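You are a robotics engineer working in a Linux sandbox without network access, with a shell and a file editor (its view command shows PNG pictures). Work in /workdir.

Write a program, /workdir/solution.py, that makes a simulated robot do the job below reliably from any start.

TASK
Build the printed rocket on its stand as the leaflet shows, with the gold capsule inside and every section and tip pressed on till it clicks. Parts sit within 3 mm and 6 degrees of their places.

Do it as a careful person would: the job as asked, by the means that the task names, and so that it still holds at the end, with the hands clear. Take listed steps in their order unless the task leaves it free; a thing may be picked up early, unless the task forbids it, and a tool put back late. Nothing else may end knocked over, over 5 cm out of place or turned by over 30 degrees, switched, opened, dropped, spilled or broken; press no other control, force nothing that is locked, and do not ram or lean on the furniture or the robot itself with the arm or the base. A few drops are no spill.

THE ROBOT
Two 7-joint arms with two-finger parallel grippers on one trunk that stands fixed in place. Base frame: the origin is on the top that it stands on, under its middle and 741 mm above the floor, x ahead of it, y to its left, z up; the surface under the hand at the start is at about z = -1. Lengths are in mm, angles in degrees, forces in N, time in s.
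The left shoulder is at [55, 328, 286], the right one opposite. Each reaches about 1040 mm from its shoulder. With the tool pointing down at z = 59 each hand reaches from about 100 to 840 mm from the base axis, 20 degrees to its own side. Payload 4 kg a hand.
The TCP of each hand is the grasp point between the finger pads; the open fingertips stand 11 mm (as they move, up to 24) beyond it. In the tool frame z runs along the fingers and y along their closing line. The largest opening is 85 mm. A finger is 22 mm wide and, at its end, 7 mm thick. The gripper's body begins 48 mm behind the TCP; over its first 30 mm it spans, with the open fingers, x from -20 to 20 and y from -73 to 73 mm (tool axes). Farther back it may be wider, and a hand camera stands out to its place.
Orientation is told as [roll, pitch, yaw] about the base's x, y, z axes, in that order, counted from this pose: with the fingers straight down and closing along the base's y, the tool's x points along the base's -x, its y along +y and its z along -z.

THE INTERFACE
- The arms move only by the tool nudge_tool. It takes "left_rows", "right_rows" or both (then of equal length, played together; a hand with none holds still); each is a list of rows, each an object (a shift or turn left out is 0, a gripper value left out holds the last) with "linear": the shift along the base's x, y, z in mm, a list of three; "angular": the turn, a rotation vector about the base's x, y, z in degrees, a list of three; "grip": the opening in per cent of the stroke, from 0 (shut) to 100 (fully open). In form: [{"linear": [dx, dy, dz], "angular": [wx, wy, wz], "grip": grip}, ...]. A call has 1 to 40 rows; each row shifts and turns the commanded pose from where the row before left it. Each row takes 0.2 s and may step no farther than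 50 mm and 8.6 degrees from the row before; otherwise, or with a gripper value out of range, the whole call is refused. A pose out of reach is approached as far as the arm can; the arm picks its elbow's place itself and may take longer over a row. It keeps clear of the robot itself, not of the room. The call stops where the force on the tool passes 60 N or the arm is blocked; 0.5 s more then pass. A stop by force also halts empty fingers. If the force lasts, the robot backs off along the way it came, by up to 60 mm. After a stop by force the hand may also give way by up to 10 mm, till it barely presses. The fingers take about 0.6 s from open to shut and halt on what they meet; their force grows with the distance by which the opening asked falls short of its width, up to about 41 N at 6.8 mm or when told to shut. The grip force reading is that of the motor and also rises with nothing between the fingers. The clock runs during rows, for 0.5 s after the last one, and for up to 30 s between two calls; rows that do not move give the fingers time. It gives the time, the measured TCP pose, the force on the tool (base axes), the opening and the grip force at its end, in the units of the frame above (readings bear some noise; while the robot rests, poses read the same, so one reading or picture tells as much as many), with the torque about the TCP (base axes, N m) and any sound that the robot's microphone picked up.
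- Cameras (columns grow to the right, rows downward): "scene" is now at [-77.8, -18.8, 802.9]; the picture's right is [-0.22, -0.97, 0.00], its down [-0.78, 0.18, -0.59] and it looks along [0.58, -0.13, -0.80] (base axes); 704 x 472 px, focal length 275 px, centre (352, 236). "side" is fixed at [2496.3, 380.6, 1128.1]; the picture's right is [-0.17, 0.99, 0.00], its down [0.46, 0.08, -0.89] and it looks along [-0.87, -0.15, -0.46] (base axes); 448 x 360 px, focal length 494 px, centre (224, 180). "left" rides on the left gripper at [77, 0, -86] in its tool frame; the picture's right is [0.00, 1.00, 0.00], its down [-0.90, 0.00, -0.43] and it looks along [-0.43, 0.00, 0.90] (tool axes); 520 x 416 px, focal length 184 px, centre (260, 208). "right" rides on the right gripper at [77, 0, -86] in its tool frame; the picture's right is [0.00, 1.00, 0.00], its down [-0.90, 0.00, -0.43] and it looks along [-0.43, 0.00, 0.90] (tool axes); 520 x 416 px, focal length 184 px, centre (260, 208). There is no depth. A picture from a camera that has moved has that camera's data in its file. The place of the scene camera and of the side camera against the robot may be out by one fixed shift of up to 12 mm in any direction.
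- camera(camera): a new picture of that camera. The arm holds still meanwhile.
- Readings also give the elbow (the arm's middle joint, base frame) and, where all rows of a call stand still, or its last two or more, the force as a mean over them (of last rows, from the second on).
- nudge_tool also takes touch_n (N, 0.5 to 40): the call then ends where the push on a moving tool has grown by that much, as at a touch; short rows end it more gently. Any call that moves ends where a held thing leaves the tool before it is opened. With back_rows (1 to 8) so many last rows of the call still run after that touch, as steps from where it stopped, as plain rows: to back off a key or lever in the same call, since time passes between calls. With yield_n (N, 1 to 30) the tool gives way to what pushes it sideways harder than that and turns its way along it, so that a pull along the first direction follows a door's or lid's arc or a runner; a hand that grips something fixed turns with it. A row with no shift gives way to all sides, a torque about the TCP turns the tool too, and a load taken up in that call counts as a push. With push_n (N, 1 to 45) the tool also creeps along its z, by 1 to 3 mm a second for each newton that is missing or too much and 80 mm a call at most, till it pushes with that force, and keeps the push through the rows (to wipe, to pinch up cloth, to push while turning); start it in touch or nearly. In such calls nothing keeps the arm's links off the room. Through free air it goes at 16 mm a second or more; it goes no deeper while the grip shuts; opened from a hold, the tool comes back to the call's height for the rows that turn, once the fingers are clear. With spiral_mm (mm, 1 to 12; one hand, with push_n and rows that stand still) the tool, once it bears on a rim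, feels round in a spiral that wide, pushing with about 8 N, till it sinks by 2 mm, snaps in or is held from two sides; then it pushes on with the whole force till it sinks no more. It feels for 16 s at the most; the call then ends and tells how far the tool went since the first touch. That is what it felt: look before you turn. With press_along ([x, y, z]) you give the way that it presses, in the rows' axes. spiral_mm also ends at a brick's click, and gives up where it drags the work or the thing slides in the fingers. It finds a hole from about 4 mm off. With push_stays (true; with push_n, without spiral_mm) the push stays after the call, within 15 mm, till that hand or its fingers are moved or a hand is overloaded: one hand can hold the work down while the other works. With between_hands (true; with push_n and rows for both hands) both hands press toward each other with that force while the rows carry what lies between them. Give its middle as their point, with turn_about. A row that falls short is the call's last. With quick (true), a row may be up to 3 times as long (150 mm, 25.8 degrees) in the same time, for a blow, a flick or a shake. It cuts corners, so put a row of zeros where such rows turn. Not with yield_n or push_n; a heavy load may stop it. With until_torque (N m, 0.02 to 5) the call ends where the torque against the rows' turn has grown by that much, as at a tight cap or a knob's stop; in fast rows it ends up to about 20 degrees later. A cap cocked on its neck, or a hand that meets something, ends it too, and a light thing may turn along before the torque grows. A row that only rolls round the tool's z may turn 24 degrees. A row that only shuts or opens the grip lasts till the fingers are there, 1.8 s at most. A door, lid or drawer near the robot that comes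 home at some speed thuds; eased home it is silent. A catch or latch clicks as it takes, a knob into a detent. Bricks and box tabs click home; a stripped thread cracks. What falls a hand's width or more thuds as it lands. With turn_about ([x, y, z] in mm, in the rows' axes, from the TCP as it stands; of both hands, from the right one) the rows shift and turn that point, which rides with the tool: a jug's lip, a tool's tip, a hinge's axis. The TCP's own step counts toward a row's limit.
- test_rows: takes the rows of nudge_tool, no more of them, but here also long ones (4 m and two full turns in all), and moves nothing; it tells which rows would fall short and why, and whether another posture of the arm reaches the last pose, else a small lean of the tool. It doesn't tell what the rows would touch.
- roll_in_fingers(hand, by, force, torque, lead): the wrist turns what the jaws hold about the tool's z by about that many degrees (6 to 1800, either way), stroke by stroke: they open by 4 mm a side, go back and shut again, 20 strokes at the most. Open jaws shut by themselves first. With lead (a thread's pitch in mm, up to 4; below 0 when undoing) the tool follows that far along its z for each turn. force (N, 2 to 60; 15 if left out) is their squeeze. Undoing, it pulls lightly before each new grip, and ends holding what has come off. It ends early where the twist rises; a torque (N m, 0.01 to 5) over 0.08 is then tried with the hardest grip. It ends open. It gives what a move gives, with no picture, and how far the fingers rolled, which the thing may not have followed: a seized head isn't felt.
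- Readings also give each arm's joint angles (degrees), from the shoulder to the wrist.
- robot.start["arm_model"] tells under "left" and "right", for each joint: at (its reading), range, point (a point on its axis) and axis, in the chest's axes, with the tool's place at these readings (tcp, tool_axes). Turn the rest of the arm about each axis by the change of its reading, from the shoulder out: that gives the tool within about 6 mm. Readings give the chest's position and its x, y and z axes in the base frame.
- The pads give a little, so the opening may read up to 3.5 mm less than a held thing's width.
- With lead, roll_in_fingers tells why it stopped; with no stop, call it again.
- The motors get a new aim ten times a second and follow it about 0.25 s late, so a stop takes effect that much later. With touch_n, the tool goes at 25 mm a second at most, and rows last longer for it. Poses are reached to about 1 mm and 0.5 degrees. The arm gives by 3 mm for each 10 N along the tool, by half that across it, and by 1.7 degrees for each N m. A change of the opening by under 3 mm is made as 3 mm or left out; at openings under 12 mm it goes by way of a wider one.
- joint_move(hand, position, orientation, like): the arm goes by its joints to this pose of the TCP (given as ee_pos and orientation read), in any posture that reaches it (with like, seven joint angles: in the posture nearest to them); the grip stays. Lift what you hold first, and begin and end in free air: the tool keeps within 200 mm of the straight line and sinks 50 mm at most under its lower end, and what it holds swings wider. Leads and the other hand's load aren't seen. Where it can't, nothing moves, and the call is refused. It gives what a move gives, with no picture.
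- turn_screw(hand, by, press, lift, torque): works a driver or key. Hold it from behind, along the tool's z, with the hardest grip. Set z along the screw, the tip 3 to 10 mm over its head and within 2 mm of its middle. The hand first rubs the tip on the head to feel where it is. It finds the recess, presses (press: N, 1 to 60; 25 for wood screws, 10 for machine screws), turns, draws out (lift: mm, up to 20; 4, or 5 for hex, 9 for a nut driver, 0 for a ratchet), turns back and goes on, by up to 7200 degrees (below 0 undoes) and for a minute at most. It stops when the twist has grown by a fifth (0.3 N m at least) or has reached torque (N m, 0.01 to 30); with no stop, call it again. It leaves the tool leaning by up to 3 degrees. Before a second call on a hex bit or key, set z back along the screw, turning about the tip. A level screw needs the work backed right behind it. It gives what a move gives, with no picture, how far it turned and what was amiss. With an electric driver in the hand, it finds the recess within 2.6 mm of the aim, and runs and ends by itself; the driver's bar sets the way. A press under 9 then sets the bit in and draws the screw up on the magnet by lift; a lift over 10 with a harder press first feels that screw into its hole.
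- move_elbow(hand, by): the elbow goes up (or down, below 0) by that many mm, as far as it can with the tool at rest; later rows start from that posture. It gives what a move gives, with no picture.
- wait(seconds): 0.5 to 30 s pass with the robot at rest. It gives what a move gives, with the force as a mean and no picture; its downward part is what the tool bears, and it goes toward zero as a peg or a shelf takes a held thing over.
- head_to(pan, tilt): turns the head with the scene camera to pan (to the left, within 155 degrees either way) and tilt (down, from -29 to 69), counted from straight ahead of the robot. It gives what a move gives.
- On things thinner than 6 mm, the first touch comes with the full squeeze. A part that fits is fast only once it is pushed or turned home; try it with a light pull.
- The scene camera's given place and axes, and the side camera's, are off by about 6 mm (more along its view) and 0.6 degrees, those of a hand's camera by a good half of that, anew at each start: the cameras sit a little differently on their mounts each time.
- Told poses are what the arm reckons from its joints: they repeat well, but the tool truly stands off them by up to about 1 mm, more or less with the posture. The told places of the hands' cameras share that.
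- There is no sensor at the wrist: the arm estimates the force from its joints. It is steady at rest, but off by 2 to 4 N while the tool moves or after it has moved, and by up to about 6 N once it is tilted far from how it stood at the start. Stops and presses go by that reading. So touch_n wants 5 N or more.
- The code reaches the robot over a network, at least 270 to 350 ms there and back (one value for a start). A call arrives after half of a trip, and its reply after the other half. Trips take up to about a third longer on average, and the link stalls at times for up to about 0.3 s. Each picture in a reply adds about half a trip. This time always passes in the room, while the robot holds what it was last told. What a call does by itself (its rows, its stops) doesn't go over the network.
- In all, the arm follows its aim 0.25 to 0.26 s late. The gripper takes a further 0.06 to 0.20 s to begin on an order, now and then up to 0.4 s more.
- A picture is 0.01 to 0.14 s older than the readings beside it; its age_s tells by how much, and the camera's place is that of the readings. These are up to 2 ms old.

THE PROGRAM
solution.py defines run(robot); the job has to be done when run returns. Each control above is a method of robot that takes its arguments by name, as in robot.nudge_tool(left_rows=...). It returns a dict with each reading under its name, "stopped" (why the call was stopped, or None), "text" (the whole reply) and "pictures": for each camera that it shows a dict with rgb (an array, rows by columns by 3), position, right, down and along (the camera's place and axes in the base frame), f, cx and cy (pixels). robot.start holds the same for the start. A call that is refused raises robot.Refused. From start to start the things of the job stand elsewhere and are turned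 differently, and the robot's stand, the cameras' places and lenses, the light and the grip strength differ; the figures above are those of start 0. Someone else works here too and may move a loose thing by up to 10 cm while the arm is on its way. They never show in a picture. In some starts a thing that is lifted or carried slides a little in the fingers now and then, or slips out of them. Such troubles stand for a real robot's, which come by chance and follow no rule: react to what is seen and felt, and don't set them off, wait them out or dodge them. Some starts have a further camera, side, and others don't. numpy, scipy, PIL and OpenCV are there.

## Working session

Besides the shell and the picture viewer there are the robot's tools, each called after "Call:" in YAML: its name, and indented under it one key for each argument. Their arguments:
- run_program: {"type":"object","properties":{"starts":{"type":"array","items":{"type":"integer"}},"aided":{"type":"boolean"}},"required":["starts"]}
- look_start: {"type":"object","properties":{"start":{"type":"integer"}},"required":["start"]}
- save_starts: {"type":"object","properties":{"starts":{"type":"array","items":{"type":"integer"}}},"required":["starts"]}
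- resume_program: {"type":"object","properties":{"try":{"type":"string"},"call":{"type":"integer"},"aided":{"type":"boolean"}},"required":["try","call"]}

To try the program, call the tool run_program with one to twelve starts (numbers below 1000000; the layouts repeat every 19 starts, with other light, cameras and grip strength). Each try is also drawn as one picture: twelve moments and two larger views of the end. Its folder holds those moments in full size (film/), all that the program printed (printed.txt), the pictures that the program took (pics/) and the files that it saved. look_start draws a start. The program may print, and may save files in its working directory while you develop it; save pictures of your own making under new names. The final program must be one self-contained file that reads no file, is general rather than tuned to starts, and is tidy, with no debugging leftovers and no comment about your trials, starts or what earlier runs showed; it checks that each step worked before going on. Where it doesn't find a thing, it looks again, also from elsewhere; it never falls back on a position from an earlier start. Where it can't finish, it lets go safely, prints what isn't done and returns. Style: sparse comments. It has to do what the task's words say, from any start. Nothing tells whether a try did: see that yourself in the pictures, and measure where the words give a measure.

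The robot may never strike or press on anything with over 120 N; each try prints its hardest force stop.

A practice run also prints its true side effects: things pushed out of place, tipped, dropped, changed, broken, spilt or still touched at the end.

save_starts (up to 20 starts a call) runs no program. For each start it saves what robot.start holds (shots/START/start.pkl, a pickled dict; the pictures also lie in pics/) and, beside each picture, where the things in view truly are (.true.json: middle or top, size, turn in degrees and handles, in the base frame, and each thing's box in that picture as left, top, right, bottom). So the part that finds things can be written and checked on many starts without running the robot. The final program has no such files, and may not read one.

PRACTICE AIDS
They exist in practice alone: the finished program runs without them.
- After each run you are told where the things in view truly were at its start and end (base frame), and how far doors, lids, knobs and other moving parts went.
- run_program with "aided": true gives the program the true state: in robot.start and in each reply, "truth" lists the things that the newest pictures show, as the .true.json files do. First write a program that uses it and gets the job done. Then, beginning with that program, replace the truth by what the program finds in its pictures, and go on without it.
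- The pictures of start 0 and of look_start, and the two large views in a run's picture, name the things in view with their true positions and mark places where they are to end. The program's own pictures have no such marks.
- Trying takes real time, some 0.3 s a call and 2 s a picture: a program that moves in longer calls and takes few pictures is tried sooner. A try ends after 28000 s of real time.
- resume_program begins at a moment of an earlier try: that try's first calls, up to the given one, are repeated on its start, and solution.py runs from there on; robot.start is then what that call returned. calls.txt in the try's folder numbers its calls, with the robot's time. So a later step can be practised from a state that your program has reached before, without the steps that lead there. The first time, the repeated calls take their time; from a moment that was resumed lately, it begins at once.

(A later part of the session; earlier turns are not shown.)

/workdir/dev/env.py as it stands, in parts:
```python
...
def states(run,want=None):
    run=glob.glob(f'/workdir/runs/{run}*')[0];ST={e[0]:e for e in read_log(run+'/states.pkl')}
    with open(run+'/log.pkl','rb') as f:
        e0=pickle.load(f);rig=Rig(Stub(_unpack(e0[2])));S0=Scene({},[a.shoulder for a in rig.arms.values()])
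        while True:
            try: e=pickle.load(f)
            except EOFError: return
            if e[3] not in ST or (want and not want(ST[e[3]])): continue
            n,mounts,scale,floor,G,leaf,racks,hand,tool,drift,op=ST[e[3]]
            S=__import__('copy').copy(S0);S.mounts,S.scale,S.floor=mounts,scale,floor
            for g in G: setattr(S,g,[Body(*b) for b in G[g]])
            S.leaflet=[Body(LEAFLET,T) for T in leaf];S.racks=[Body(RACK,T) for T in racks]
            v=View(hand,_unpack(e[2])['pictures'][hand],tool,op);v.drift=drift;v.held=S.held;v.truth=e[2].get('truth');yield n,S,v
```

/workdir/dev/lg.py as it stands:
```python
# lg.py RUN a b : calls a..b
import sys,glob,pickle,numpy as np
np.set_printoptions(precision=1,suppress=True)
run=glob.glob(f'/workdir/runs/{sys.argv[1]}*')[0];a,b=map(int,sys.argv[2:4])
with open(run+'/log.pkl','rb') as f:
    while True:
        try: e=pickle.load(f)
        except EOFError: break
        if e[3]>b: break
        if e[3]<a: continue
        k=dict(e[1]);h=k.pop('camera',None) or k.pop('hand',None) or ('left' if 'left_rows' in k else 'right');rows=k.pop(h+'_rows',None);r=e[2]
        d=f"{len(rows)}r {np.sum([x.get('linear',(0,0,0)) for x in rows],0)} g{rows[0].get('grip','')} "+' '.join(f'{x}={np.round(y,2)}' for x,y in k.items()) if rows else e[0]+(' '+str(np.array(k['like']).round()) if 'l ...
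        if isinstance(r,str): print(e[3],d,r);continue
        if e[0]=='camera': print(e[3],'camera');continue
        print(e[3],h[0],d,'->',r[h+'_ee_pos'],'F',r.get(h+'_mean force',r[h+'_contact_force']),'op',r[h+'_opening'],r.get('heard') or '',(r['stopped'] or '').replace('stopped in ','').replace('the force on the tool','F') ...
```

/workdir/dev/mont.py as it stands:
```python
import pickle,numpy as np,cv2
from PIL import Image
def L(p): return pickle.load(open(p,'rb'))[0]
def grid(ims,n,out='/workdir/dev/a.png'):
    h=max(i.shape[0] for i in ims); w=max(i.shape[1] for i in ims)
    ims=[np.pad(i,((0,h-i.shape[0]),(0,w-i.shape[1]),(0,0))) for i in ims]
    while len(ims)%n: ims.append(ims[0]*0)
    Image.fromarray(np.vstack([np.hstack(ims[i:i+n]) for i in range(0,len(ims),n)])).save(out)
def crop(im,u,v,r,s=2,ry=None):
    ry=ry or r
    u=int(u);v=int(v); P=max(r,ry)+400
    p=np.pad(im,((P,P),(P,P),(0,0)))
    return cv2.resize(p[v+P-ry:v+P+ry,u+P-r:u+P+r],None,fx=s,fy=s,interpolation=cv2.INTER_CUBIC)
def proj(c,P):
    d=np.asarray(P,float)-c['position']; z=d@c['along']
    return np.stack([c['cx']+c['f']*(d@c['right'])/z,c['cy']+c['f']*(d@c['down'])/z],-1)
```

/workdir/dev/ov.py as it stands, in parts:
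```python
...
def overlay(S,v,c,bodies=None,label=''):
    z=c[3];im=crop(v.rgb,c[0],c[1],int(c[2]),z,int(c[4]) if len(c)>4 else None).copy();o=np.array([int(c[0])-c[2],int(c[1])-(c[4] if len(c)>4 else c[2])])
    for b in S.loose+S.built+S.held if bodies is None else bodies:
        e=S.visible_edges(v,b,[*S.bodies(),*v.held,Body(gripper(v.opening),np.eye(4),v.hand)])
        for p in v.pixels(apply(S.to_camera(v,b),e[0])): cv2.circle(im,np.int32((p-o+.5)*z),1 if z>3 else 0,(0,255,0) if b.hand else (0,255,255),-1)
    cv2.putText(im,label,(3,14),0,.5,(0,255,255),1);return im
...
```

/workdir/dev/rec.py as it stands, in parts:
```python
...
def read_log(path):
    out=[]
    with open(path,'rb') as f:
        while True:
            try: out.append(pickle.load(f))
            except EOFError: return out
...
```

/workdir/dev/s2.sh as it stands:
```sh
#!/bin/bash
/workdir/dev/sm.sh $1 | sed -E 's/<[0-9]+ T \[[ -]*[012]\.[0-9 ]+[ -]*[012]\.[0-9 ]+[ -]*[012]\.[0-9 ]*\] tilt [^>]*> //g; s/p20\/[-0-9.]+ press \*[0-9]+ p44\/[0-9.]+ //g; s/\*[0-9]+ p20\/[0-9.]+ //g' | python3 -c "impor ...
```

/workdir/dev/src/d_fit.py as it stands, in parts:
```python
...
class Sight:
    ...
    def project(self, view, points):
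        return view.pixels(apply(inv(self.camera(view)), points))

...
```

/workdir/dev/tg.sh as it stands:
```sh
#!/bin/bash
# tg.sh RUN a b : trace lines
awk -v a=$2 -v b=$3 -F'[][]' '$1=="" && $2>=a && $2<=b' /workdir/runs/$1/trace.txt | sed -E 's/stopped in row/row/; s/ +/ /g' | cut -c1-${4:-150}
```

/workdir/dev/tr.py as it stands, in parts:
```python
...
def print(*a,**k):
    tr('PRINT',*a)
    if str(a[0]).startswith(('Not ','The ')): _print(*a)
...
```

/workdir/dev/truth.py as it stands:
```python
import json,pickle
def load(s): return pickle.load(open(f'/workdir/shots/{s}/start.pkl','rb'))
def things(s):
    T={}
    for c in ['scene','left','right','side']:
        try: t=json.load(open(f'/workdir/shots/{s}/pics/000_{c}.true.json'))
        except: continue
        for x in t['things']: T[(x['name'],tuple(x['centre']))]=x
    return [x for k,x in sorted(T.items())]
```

Call:
run_program:
  starts: [20,38,42,23]
  aided: true

```text
start 20: the simulator could not run this start; take another

start 38: the program ran to its end; ended at 5794 s after 3588 calls; force stops 0; side effects: rk probe on the floor; picture: runs/036_start38/film.png
truly, at the start (base frame, mm): rocket stand middle [695.0, 85.0, 19.0], turned 10.0 degrees; tail section middle [522.0, -209.0, 30.0], turned -65.0 degrees; fin middle [230.0, -78.0, 27.0], turned -16.0 degrees; fin middle [240.0, -41.0, 27.0], turned -16.0 degrees; fin middle [251.0, -4.0, 27.0], turned -16.0 degrees; fin middle [261.0, 34.0, 27.0], turned -16.0 degrees; capsule middle [674.0, -162.0, 12.0], turned 90.0 degrees; booster middle [626.0, -226.0, 36.0], turned 107.0 degrees; booster middle [781.0, -78.0, 36.0], turned 169.0 degrees; collar middle [351.0, 100.0, 10.0], turned -167.0 degrees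; tank section middle [599.0, -101.0, 23.0], turned 53.0 degrees; band middle [849.0, 145.0, 10.0], turned 7.0 degrees; cabin section middle [947.0, 133.0, 17.0], turned -56.0 degrees; nose cone middle [530.0, 30.0, 21.0], turned 5.0 degrees; booster tip middle [477.0, -127.0, 9.0], turned 41.0 degrees; booster tip middle [379.0, -140.0, 9.0], turned -89.0 degrees
truly, at the end (base frame, mm): rocket stand middle [695.0, 85.0, 19.0], turned 10.0 degrees; tail section middle [696.0, 85.0, 54.0], turned 100.0 degrees; fin middle [657.0, 78.0, 52.0], turned -170.0 degrees; fin middle [735.0, 91.0, 52.0], turned 10.0 degrees; fin middle [702.0, 45.0, 52.0], turned -80.0 degrees; fin middle [689.0, 124.0, 52.0], turned 100.0 degrees; booster middle [672.0, 51.0, 60.0], turned -138.0 degrees; booster middle [720.0, 119.0, 60.0], turned -173.0 degrees; collar middle [696.0, 85.0, 88.0], turned 112.0 degrees; tank section middle [696.0, 85.0, 115.0], turned 31.0 degrees; band middle [696.0, 85.0, 141.0], turned 15.0 degrees; cabin section middle [696.0, 85.0, 163.0], turned -16.0 degrees; nose cone middle [530.0, 30.0, 21.0], turned 5.0 degrees; booster tip middle [720.0, 119.0, 104.0], turned -123.0 degrees; booster tip middle [672.0, 51.0, 104.0], turned -146.0 degrees; fin holder middle [245.0, -23.0, 7.0], turned -16.0 degrees
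RecursionError: maximum recursion depth exceeded

start 42: the program ran to its end; ended at 981 s after 381 calls; force stops 0; side effects: none; picture: runs/036_start42/film.png
truly, at the start (base frame, mm): rocket stand middle [613.0, 149.0, 19.0], turned 3.0 degrees; tail section middle [454.0, -46.0, 30.0], turned -54.0 degrees; fin middle [304.0, -131.0, 26.0], turned 13.0 degrees; fin middle [296.0, -94.0, 26.0], turned 13.0 degrees; fin middle [287.0, -57.0, 26.0], turned 13.0 degrees; fin middle [279.0, -20.0, 26.0], turned 13.0 degrees; capsule middle [577.0, -74.0, 12.0], turned -33.0 degrees; booster middle [808.0, 296.0, 36.0], turned -105.0 degrees; booster middle [728.0, 69.0, 36.0], turned -90.0 degrees; collar middle [403.0, 176.0, 10.0], turned 176.0 degrees; tank section middle [488.0, 194.0, 23.0], turned -74.0 degrees; band middle [792.0, 73.0, 10.0], turned -29.0 degrees; cabin section middle [726.0, -35.0, 17.0], turned -119.0 degrees; nose cone middle [746.0, 141.0, 21.0], turned -85.0 degrees; booster tip middle [460.0, -112.0, 9.0], turned 61.0 degrees; booster tip middle [458.0, 58.0, 9.0], turned -110.0 degrees
truly, at the end (base frame, mm): rocket stand middle [613.0, 149.0, 19.0], turned 3.0 degrees; tail section middle [613.0, 150.0, 53.0], turned -87.0 degrees; fin middle [615.0, 111.0, 51.0], turned -87.0 degrees; fin middle [425.0, 42.0, 3.0], turned -150.0 degrees; fin middle [574.0, 148.0, 51.0], turned -177.0 degrees; fin middle [652.0, 152.0, 51.0], turned 3.0 degrees; capsule middle [577.0, -74.0, 12.0], turned -33.0 degrees; booster middle [808.0, 296.0, 36.0], turned -105.0 degrees; booster middle [728.0, 69.0, 36.0], turned -90.0 degrees; collar middle [403.0, 176.0, 10.0], turned 176.0 degrees; tank section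 middle [488.0, 194.0, 23.0], turned -74.0 degrees; band middle [792.0, 73.0, 10.0], turned -29.0 degrees; cabin section middle [726.0, -35.0, 17.0], turned -119.0 degrees; nose cone middle [746.0, 141.0, 21.0], turned -85.0 degrees; booster tip middle [460.0, -112.0, 9.0], turned 61.0 degrees; booster tip middle [526.0, 62.0, 9.0], turned 112.0 degrees
Not done, still to be put on: fin, collar, booster, booster, tip, tip, tank, band, cabin, capsule, nose

start 23: the program ran to its end; ended at 1984 s after 928 calls; force stops 0; side effects: none; picture: runs/036_start23/film.png
truly, at the start (base frame, mm): rocket stand middle [613.0, 149.0, 19.0], turned 3.0 degrees; tail section middle [454.0, -46.0, 30.0], turned -54.0 degrees; fin middle [304.0, -131.0, 26.0], turned 13.0 degrees; fin middle [296.0, -94.0, 26.0], turned 13.0 degrees; fin middle [287.0, -57.0, 26.0], turned 13.0 degrees; fin middle [279.0, -20.0, 26.0], turned 13.0 degrees; capsule middle [577.0, -74.0, 12.0], turned -33.0 degrees; booster middle [808.0, 295.0, 36.0], turned -105.0 degrees; booster middle [728.0, 69.0, 36.0], turned -90.0 degrees; collar middle [403.0, 176.0, 10.0], turned 176.0 degrees; tank section middle [488.0, 194.0, 23.0], turned -74.0 degrees; band middle [792.0, 73.0, 10.0], turned -29.0 degrees; cabin section middle [726.0, -35.0, 17.0], turned -119.0 degrees; nose cone middle [746.0, 141.0, 21.0], turned -85.0 degrees; booster tip middle [460.0, -112.0, 9.0], turned 61.0 degrees; booster tip middle [458.0, 58.0, 9.0], turned -110.0 degrees
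truly, at the end (base frame, mm): rocket stand middle [614.0, 150.0, 19.0], turned 3.0 degrees; tail section middle [615.0, 150.0, 53.0], turned -87.0 degrees; fin middle [653.0, 152.0, 52.0], turned 1.0 degrees; fin middle [576.0, 148.0, 51.0], turned -177.0 degrees; fin middle [613.0, 189.0, 51.0], turned 93.0 degrees; fin middle [617.0, 112.0, 51.0], turned -87.0 degrees; capsule middle [615.0, 151.0, 181.0], turned -15.0 degrees; booster middle [588.0, 120.0, 59.0], turned -116.0 degrees; booster middle [642.0, 180.0, 59.0], turned 47.0 degrees; collar middle [615.0, 150.0, 86.0], turned -177.0 degrees; tank section middle [615.0, 150.0, 112.0], turned -73.0 degrees; band middle [615.0, 150.0, 138.0], turned -27.0 degrees; cabin section middle [615.0, 150.0, 159.0], turned -101.0 degrees; nose cone middle [945.0, 436.0, 18.0], turned -108.0 degrees; booster tip middle [642.0, 180.0, 102.0], turned -135.0 degrees; booster tip middle [588.0, 120.0, 102.0], turned -135.0 degrees
Not done, still to be put on: nose
```

```bash
cd /workdir/dev; ls ../runs/036_start20 2>&1 | head; ./s2.sh 036_start42; ./s2.sh 036_start23; ./s2.sh 036_start38 | cut -c1-2600 | head -8; tail -12 ../runs/036_start38/trace.txt | cut -c1-200
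```

```text
ls: cannot access '../runs/036_start20': No such file or directory
== 036_start42
|68:fin R8/7 <79 DROP [372. -30. 136.]> <80 fin: it slipped out of the fingers> |82:fin search R7/7 |113:fin L7/7 <138 DROP [469.  46. 142.]> <139 fin: it slipped out of the fingers> |141:fin search stage R30/60 |202:fin stage R30/60 REPLAN |206:fin search stage R30/60 REPLAN |219:fin search stage R30/60 REPLAN |232:fin search stage R30/60 REPLAN |245:fin search stage R30/60 REPLAN |258:fin search stage R30/60 REPLAN |271:fin search stage R30/60 REPLAN |284:fin search stage R30/60 REPLAN |298:fin search stage R30/60 REPLAN |311:fin search stage R30/60 REPLAN |324:fin search stage R30/60 REPLAN |338:fin search stage R30/60 REPLAN |351:fin search stage R30/60 REPLAN |365:fin search stage R30/60 REPLAN <381 Not done, still to be put on: fin, collar, booster, booster, tip, tip, tank, band, cabin, capsule, nose>

== 036_start23
|50:fin R15/15 <60 DROP [ 312. -129.  131.]> <61 fin: it slipped out of the fingers> |63:fin search R15/15 |159:fin stage R38/52 SLID |206:col R15/15 <217 DROP [404. 176. 113.]> <218 collar: it slipped out of the fingers> |220:col search stage R38/52 |248:col R30/60 REPLAN |253:col search stage R9/0 REPLAN |319:col search R37/45 |400:boo R23/22 <412 DROP [706.  77. 169.]> <413 booster: it slipped out of the fingers> |415:boo search L23/22 |447:boo stage L9/8 |467:boo stage R30/60 |510:tip R59/55 p19/3.1 *16 p36/2.7 |541:tip R59/55 p19/2.3 *31 p36/4.5 |579:tan R15/15 <591 DROP [493. 192. 126.]> <592 tank: it slipped out of the fingers> |594:tan search stage R15/15 |774:nos R43/60 <786 DROP [695. 157. 214.]> <787 nose: it slipped out of the fingers> |790:nos search <815 nose: the nose was not found> |816:nos search <825 nose: the nose was not found> |826:nos search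 <834 nose: the nose was not found> |835:nos search <846 nose: the nose was not found> |847:nos search <855 nose: the nose was not found> |856:nos search <865 nose: the nose was not found> |866:nos search <874 nose: the nose was not found> |875:nos search <886 nose: the nose was not found> |887:nos search <891 nose: the nose was not found> |892:nos search <901 nose: the nose was not found> |902:nos search <910 nose: the nose was not found> |911:nos search <920 nose: the nose was not found> |921:nos search <925 nose: the nose was not found> <928 Not done, still to be put on: nose>

== 036_start38
|28:tai R15/15 <39 DROP [ 623. -112.  169.]> *thud,0 <40 tail: it slipped out of the fingers> |42:tai search R15/15 |73:fin R15/15 p12/0.0 |100:fin R30/30 <112 DROP [622.  53. 149.]> <113 fin: it slipped out of the fingers> |115:fin search R30/30 |183:fin stage R30/60 REPLAN |193:fin stage R30/60 |222:fin L7/7 <242 T [-3.6 -0.3  0.5] tilt 0/0 fin> <244 T [-3.3  0.   1. ] tilt 0/0 fin> <248 T [-3.7  0.1  0.5] tilt 0/0 fin> <252 T [-3.  -0.6  0.8] tilt 0/0 fin> <257 T [-3.6 -0.3  0.3] tilt 0/0 fin> <261 T [-3.1 -0.6  0.2] tilt 0/0 fin> <265 T [-3.1 -0.3  0.5] tilt 0/0 fin> <270 T [-3.6 -0.7  0.5] tilt 0/0 fin> <274 T [-3.3 -0.3  0.3] tilt 0/0 fin> <277 fin: the fin does not go in> <281 T [-3.1  2.3  0.7] tilt 0/1 fin> |306:col L0/0 p20/-0.1 v [ 0.4 -0.   1. ] 0.51 press *30 p44/1.4 |375:boo R23/22 <386 DROP [752.  27. 188.]> <387 booster: it slipped out of the fingers> |389:boo search stage L11/8 |420:boo stage L38/52 |443:boo L15/15 <453 booster: it slipped out of the fingers> |455:boo search stage L37/52 |505:tip R61/55 <523 DROP [ 527. -135.  137.]> <524 tip: it slipped out of the fingers> |526:tip search stage R34/58 |554:tip R10/10 *11 p19/7.2 p36/0.0 |589:tip stage R14/6 |606:tip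 R44/50 match621:0.46 p19/2.4 *20 p36/5.5 |639:tan R15/15 *thud2 <650 tank: it slipped out of the fingers> |652:tan search R30/60 <684 tank: it slipped out of the fingers> |686:tan search R15/15 |733:ban L23/22 <748 DROP [814. 136. 155.]> <749 band: it slipped out of the fingers> |751:ban search L15/15 |789:cab L38/37 REPLAN |796:cab search L38/37 |850:cap search <984 capsule: the capsule was not found> |985:cap search <1114 capsule: the capsule was not found> |1115:cap search <1254 capsule: the capsule was not found> |1255:cap search <1389 capsule: the capsule was not found> |1390:cap search <1533 capsule: the capsule was not found> |1534:cap search <1672 capsule: the capsule was not found> |1673:cap search <1812 capsule: the capsule was not found> |1813:cap search <1940 capsule: the capsule was not found> |1941:cap search <2079 capsule: the capsule was not found> |2080:cap search 
File "solution.py", line 833, in swing 
File "solution.py", line 1971, in call 
File "solution.py", line 2033, in run 
File "solution.py", line 1928, in run 
File "solution.py", line 1912, in build 
File "solution.py", line 1870, in persist 
    yield from _iterencode_dict(o, _current_indent_level)
    yield from chunks
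    yield from chunks
    yield from chunks
    chunks = _iterencode_list(value, _current_indent_level)
RecursionError: maximum recursion depth exceeded

[2620] cpu 387
```

```bash
cd /workdir/dev; python3 lg.py 036_start38 2616 2620 100 2>&1 | head -12 | cut -c1-330; ./tg.sh 036_start42 196 235 130 | grep -E "confirm|inspect|\] pick"; ./tg.sh 036_start38 183 245 130 | grep -E "confirm|inspect|\] pick|lower|check_held|calib"
```

```text
2616 r 1r [0. 0. 0.] g  -> [154.0, -305.1, 227.4] F [0.96, -2.71, 1.14] op 85.1  
2616 joint_move [  78.   13.   49.  129.    4.   80. -161.] it found no way there; nothing moved
2616 joint_move [  72.   12.   42.  129.    4.   80. -163.] it found no way there; nothing moved
2617 r 1r [0. 0. 0.] g  -> [154.0, -305.1, 227.4] F [0.95, -2.72, 1.12] op 85.1  
2617 joint_move [  78.   13.   49.  129.    4.   80. -161.] it found no way there; nothing moved
2617 joint_move [  72.   12.   42.  129.    4.   80. -163.] it found no way there; nothing moved
2618 r 1r [0. 0. 0.] g  -> [154.0, -305.1, 227.4] F [0.93, -2.7, 1.13] op 85.1  
2618 joint_move [  78.   13.   49.  129.    4.   80. -161.] it found no way there; nothing moved
2618 joint_move [  72.   12.   42.  129.    4.   80. -163.] it found no way there; nothing moved
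2619 r 1r [0. 0. 0.] g  -> [154.0, -305.1, 227.4] F [0.92, -2.71, 1.13] op 85.1  
2619 joint_move [  78.   13.   49.  129.    4.   80. -161.] it found no way there; nothing moved
2619 joint_move [  72.   12.   42.  129.    4.   80. -163.] it found no way there; nothing moved
[202] pick fin [456.5 34.7 3.6] yaw -149.7 tilt 90.0 q0.70 right cost 132 lean 30/60 w 48.8
[206] confirm -> False fin [456.5 34.7 3.6] yaw -149.7 tilt 90.0 q0.70
[206] pick -> False at [423.7 39.6 114.2] F [ 2.2 1.6 -0.9] op 62.4 t 477 
[215] inspect -> True fin [456.8 34.9 3.4] yaw -149.7 tilt 90.0 q0.73
[215] pick fin [456.8 34.9 3.4] yaw -149.7 tilt 90.0 q0.73 right cost 140 lean 30/60 w 48.8
[219] confirm -> False fin [456.8 34.9 3.4] yaw -149.7 tilt 90.0 q0.73
[219] pick -> False at [424.7 39.8 114.5] F [-0.5 0.8 -1. ] op 62.4 t 514 
[228] inspect -> True fin [456.7 35. 3.4] yaw -149.6 tilt 90.0 q0.65
[228] pick fin [456.7 35. 3.4] yaw -149.6 tilt 90.0 q0.65 right cost 140 lean 30/60 w 48.8
[232] confirm -> False fin [456.7 35. 3.4] yaw -149.6 tilt 90.0 q0.65
[232] pick -> False at [424.2 39.2 113.8] F [ 0.9 0.1 -1. ] op 62.4 t 552 
[183] pick fin [584.5 -26.2 3.6] yaw -169.2 tilt 90.0 q0.64 right cost 181 lean 30/60 w 50.1
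[190] confirm -> True fin [584.6 -26.3 3.6] yaw -169.4 tilt 90.0 q0.68
[192] confirm -> False fin [575.4 20.3 3.8] yaw -77.2 tilt 90.0 q0.52
[193] pick -> False at [554.7 -10.5 111.5] F [ 1.4 0.2 -1.1] op 57.6 t 436 
[203] inspect -> True fin [585. -26.1 3.6] yaw -169.0 tilt 90.0 q0.59 cpu 4
[203] pick fin [585. -26.1 3.6] yaw -169.0 tilt 90.0 q0.59 right cost 168 lean 30/60 w 50.1
[207] confirm -> True fin [584.5 -26.1 3.6] yaw -169.3 tilt 90.0 q0.69
[209] confirm -> True fin [588.7 -25.1 3.6] yaw -169.1 tilt 90.0 q0.38
[211] lower -> short -0.3 off [ 0.2 -0.2] at [559.2 -9.2 24.6] F [ 1. -0.3 1. ] op 57.2 t 489 
[213] check_held -> False [-7.2 24.7 30.3] ax [ 49.7 -0.3 -28.5] score 0.35/0.35
[214] pick -> True at [558.4 -9.7 112.9] F [ 1. 0. -1.2] op 50.0 t 495 
[217] check_held -> False [-7.2 24.6 30.3] ax [ 49.6 -0.3 -28.7] score 0.72/0.72
[220] lower -> short 7.9 off [ 0.3 -0.3] at [420.2 -26.1 20.7] F [ 1.1 -0.5 -1.6] op 50.0 t 508 row 3 (right hand): the force on t
[222] pick fin [412.5 6.7 -0.8] yaw -120.0 tilt 0.0 q0.00 left cost 84 lean 7/7 w 4.3
[232] confirm -> True fin [414.8 10.9 -0.7] yaw -119.7 tilt 0.0 q0.68
[234] confirm -> True fin [414.7 10.6 -0.7] yaw -119.7 tilt 0.0 q0.62
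[235] lower -> short 0.2 off [0.4 0.2] at [402.4 -11.5 41.9] F [1.9 1.7 1. ] op 20.0 t 542 
[237] check_held -> False [-30.7 0.1 38.6] ax [ 7.3 0.1 -56.8] score 0.65/0.65
[238] pick -> True at [402.2 -11. 129.9] F [ 2. -0.6 1.1] op 4.3 t 547 
[241] check_held -> False [-30.7 0.2 38.6] ax [ 7.3 0.1 -56.8] score 0.69/0.69
[243] check_held -> False [-30.7 0.2 38.6] ax [ 7.2 0.1 -56.8] score 0.70/0.70
[245] lower -> short 4.2 off [0.8 0. ] at [735.6 90.9 119. ] F [-0.4 0.8 5.4] op 4.3 t 562 
```

```bash
cd /workdir/dev; cat > d5.py <<'EOF'
# d5.py RUN x,y,z n1 n2 ... [RUN x,y,z n ...] [- r zoom]: crops round a world point
__name__='x';exec(open('ov.py').read())
ims=[];a=sys.argv[1:];r,z=45,3
if '-' in a: i=a.index('-');r,z=[float(x) for x in a[i+1:]];a=a[:i]
G=[]
for x in a:
    if '_' in x: run=x
    elif ',' in x: G.append((run,np.array(eval(x),float),[]))
    else: G[-1][2].append(int(x))
for run,P,ns in G:
    N=[e[0] for e in read_log(glob.glob(f'/workdir/runs/{run}')[0]+'/states.pkl')];want={min(N,key=lambda m:abs(m-n)) for n in ns}
    for n,S,v in states(run,lambda e:e[0] in want):
        c=[*np.clip(S.project(v,P),0,v.size).round(),r,z];ims+=[overlay(S,v,c,[],str(n)),overlay(S,v,c)]
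        if n==max(want): break
grid(ims[::2]+ims[1::2],len(ims)//2)
EOF
sed -i "s#run=glob.glob(f'/workdir/runs/{run}\*')\[0\]#run=sorted(glob.glob(f'/workdir/runs/{run}*'))[0]#" env.py ov.py; python3 d5.py 036_start42 425,42,3 206 036_start38 559,-9,3 209 213 394,-20,20 234 - 65 2
```

```text
(no output)
```

View /workdir/dev/a.png

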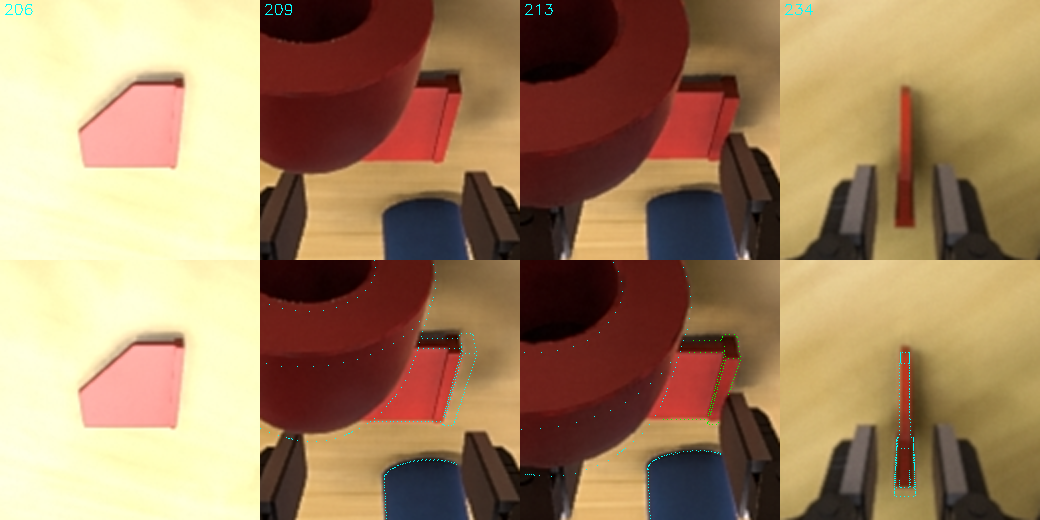

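```bash
cd /workdir/dev; python3 lg.py 036_start23 790 836 40 | grep -v camera | cut -c1-110 | awk 'NR>6' | sed -E 's/ F .*//; s/ +/ /g' | paste - - ; python3 d5.py 036_start23 945,436,18 813 821 825 830 834 - 65 1.6
```

```text
798 r joint_move [ 35. 41. 2. 80. -30. 39. 38.] -> [559.7, 114.1, 173.3]	799 r joint_move [ 29. 39. 5. 95. -66. 27. 90.] -> [604.3, 56.1, 160.4]
800 r joint_move [ 26. 43. -0. 96. -74. 22. 100.] -> [604.7, 55.7, 120.5]	802 r 1r [0 0 0] g100.0 -> [604.5, 55.7, 120.9]
803 r joint_move [22. 51. 0. 40. 0. 89. 38.] -> [651.7, -86.1, 238.4]	805 r joint_move [ 34. 45. -0. 60. -10. 57. 31.] -> [611.6, 94.5, 213.6]
807 r joint_move [34. 20. 0. 95. -0. 65. 56.] -> [416.3, -92.0, 237.7]	809 r joint_move [54. 44. 0. 53. -0. 83. 36.] -> [416.4, 158.9, 237.9]
811 r joint_move [14. 58. -0. 33. -6. 70. 17.] -> [802.0, -114.9, 213.5]	813 r joint_move [33. 52. -0. 65. 5. 23. -7.] -> [745.0, 101.4, 162.8]
815 r 1r [0 0 0] g100.0 -> [744.9, 101.4, 162.8]	816 r 1r [0 0 0] g100.0 -> [745.0, 101.4, 162.8]
817 r 1r [0 0 0] g100.0 -> [745.0, 101.4, 162.8]	818 r joint_move [34. 47. 0. 54. -6. 55. 18.] -> [662.8, 108.0, 232.8]
819 r joint_move [ 35. 47. -0. 55. -10. 60. 29.] -> [617.7, 113.8, 214.8]	821 r joint_move [25. 52. -0. 37. 0. 91. 5.] -> [646.9, -56.1, 237.9]
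823 r joint_move [34. 54. -0. 61. 6. 25. -9.] -> [750.2, 121.0, 163.4]	825 r 1r [0 0 0] g100.0 -> [750.2, 120.7, 163.3]
826 r 1r [0 0 0] g100.0 -> [750.2, 120.7, 163.3]	827 r 1r [0 0 0] g100.0 -> [750.2, 120.7, 163.3]
828 r joint_move [ 40. 50. 0. 49. 7. 50. -21.] -> [683.9, 161.3, 248.5]	829 r joint_move [ 55. 51. -0. 47. 17. 71. -59.] -> [533.8, 193.0, 213.9]
831 r joint_move [ 40. 46. -1. 55. 9. 48. -23.] -> [668.0, 145.1, 260.6]	832 r joint_move [ 34. 48. -0. 70. 8. 22. -10.] -> [720.6, 104.8, 180.1]
834 r 1r [0 0 0] g100.0 -> [720.7, 104.8, 180.6]	835 r 1r [0 0 0] g100.0 -> [720.7, 104.9, 180.6]
836 r 1r [0 0 0] g100.0 -> [720.7, 104.9, 180.6]	
```

View /workdir/dev/a.png

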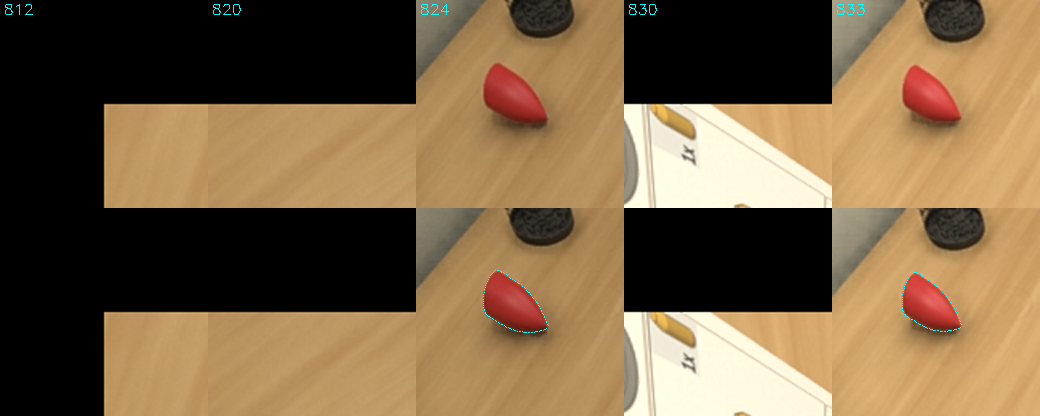

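```bash
cd /workdir/dev; ls ../runs/036_start23/film | tail -4; python3 -c "
from PIL import Image
import glob
f=sorted(glob.glob('../runs/036_start23/film/*'))
im=Image.open('../runs/036_start23/film.png');print(im.size);w,h=im.size
im.crop((0,int(h*.55),w,h)).resize((1000,int(1000*h*.45/w))).save('m0.png')"
```

```text
08_1094s.png
09_1353s.png
10_1667s.png
11_1984s.png
(1280, 1000)
```

View /workdir/dev/m0.png

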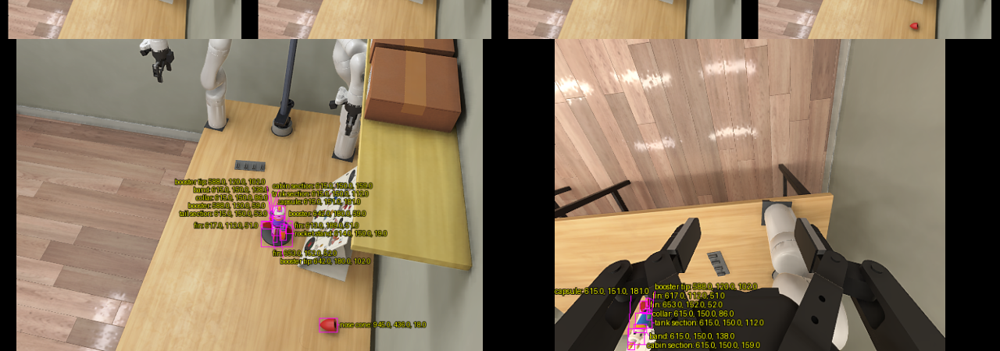

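```bash
cd /workdir/dev; cat hv.py hv2.py; sed -n '/def check_held/,/return norm(held.p/p' src/j_job.py
```

```text
# collects held tip/nose views with truth, then scores check_held on them
exec(open('env.py').read())
import sys
if not os.path.exists('hv.pkl'):
    out=[]
    for run in sorted(glob.glob('/workdir/runs/03[2-9]_*')):
        run=run.split('/')[-1];last=None
        for n,S,v in states(run,lambda e:e[4]['held'] and e[4]['held'][0][0] in('tip','nose')):
            t=v.truth['things'] if isinstance(v.truth,dict) else v.truth
            out.append((run,n,S.mounts,S.scale,[(b.kind,b.T,b.hand) for b in S.built],(S.held[0].kind,S.held[0].T,S.held[0].hand),(v.hand,dict(rgb=v.rgb,f=v.f,cx=v.centre[0]+.5,cy=v.centre[1]+.5),v.tool,v.opening),v.drift,t))
    pickle.dump(out,open('hv.pkl','wb'))
if len(sys.argv)>1:
    SHAPES['tip']=cone(7, 27.3, [11, 10.85, 10.3, 9.1, 7.1, 4.4, 0.8], float(sys.argv[1]));SHAPES['nose']=cone(14, 55.7, [22, 21.7, 20.1, 17.2, 13.2, 7.8, 1.2], float(sys.argv[1])+5)
class J: pass
E=[];rng=np.random.default_rng(0)
for run,n,mounts,scale,built,held,va,drift,t in pickle.load(open('hv.pkl','rb')):
    S=Sight(mounts);S.scale=scale;S.built=[Body(*b) for b in built];v=View(*va);v.drift=drift;row=[]
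    b=Body(*held);m=apply(v.tool@b.T,b.shape.middle*scale)+v.drift;x=min(t,key=lambda x:norm(m-x['centre']))
    T0=b.T;bad=norm(m-x['centre'])>3.5
    if bad:
        mid=apply(T0,b.shape.middle*scale);a=min(np.arange(-20,20.),key=lambda a:abs(angle_between(v.tool[:3,:3]@rot(Y,a)@b.axis,Z)-x['tilt']))
        T0=pose(apply(inv(v.tool),x['centre'])*(1,0,1),rot(Y,a))@pose(-mid)@T0
    for off in (0,1):
        a=rng.uniform(0,6.3);j=J();j.scene=S;j.grasped=shifted(T0,off*3*np.array([np.cos(a),0,np.sin(a)]));S.held=[b.moved(j.grasped)];v.held=S.held
        j.grasps=[j.grasped];r=Job.check_held(j,v);h=S.held[0];m=apply(v.tool@h.T,h.shape.middle*scale)+v.drift
        row+=[r,j.firm,h.score,norm(m-x['centre']),abs(angle_between(v.tool[:3,:3]@h.axis,Z)-x['tilt'])]
    E.append(row)
    if bad or row[0]: print(run,n,b.kind,np.array(row).round(2).tolist())
E=np.array(E);print(len(E),E.mean(0).round(2).tolist(),np.percentile(E,90,axis=0).round(2).tolist())
# re-runs check_held along the logged carries
exec(open('env.py').read())
import sys
class J: pass
for run in sorted(glob.glob(f'/workdir/runs/{sys.argv[1]}*')):
    run=run.split('/')[-1];j=None
    for n,S,v in states(run):
        if not S.held: j=None;prev=S;continue
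        old=S.held[0].T
        if j is None:
            j=J();b=min(prev.loose,key=lambda b:norm(b.p-apply(v.tool,old[:3,3])));g=inv(v.tool)@b.T;ax=unit(g[:3,2]*(1,0,1));c=np.cross(old[:3,2],ax)
            j.T=j.old=pose(g[:3,3]*(1,0,1),from_rotvec(c*57.3)@old[:3,:3]);j.grasps=[j.T]
        j.scene=S;h=S.held[0];h.T=g=j.T;r=Job.check_held(j,v);j.T=h.T;t=v.truth['things'] if isinstance(v.truth,dict) else v.truth
        def err(T):
            m=apply(v.tool@T,h.shape.middle*S.scale)+v.drift;x=min(t,key=lambda x:norm(m-x['centre']));return '%s %.0f'%(m-x['centre'],angle_between(v.tool[:3,:3]@T[:3,2],Z)-x['tilt'])
        if r or norm((old-j.old)[:3,3])>1.5: print(run,n,h.kind,r,'%.2f/%.2f'%(h.score,j.firm),'before',err(g),'old',err(old),'new',err(h.T))
        j.old=old
    def check_held(self, view):
        """Fits the held part; tells whether it has slid in the fingers."""
        scene, held = self.scene, self.scene.held[0]

        def fitted(T, slide, turn, reaches=(12, 8, 4, 2, 1.5), swell=0.1):
            body, spin = held.moved(T), 0.3 + 3 * abs(held.axis) * (held.kind == "tail")
            scene.fit([(view, body)], {body: [slide, 0.3, slide, spin[0], turn, spin[2]]}, scene.built, reaches, swell=swell)
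            return body

        best = firm = max((fitted(T, 0.3, 0.5, (3, 2, 1.5), 0.2) for T in self.grasps), key=lambda b: b.score)
        pivot, least = pose((0, 0, fingertip(view.opening) - 8)), firm.score + 0.06
        points, normals, outline = scene.visible_edges(view, firm, [*scene.built, view.gripper])
        starts = lattice((-6, 0, 6), (0, 6, 12), (-12, 0, 12), [4], [8]) if firm.score < 0.45 else []
        for dx, dz, turn, *slack in [(0, 0, 0, 0.7, 2), (0, 0, 0, 3, 8), *starts]:
            slid = fitted(shifted(pivot @ turned(Y, turn) @ inv(pivot) @ firm.T, (dx, 0, dz)), *slack)
            before, after = (view.pixels(apply(scene.to_camera(view, b), points[outline])) for b in (firm, slid))
            moved = abs(np.sum((after - before) * normals[outline], 1)).max(initial=0)
            unseen = min(5, abs((slid.p - firm.p) @ unit(firm.p - scene.mounts[view.hand][:3, 3])))
            merit = slid.score - 0.01 * norm(slid.p - firm.p) - 0.045 * unseen - 0.006 * angle_between(slid.axis, firm.axis)
            if merit > least and slid.score > max(0.28 + 0.72 * firm.score, 0.5) and moved > 1.5:
                best, least = slid, merit
        self.firm = firm.score
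        self.grasps += [best.T] * (best is not firm)
        before, held.T, held.score = held.p, best.T, best.score
        return norm(held.p - before) > 2
```

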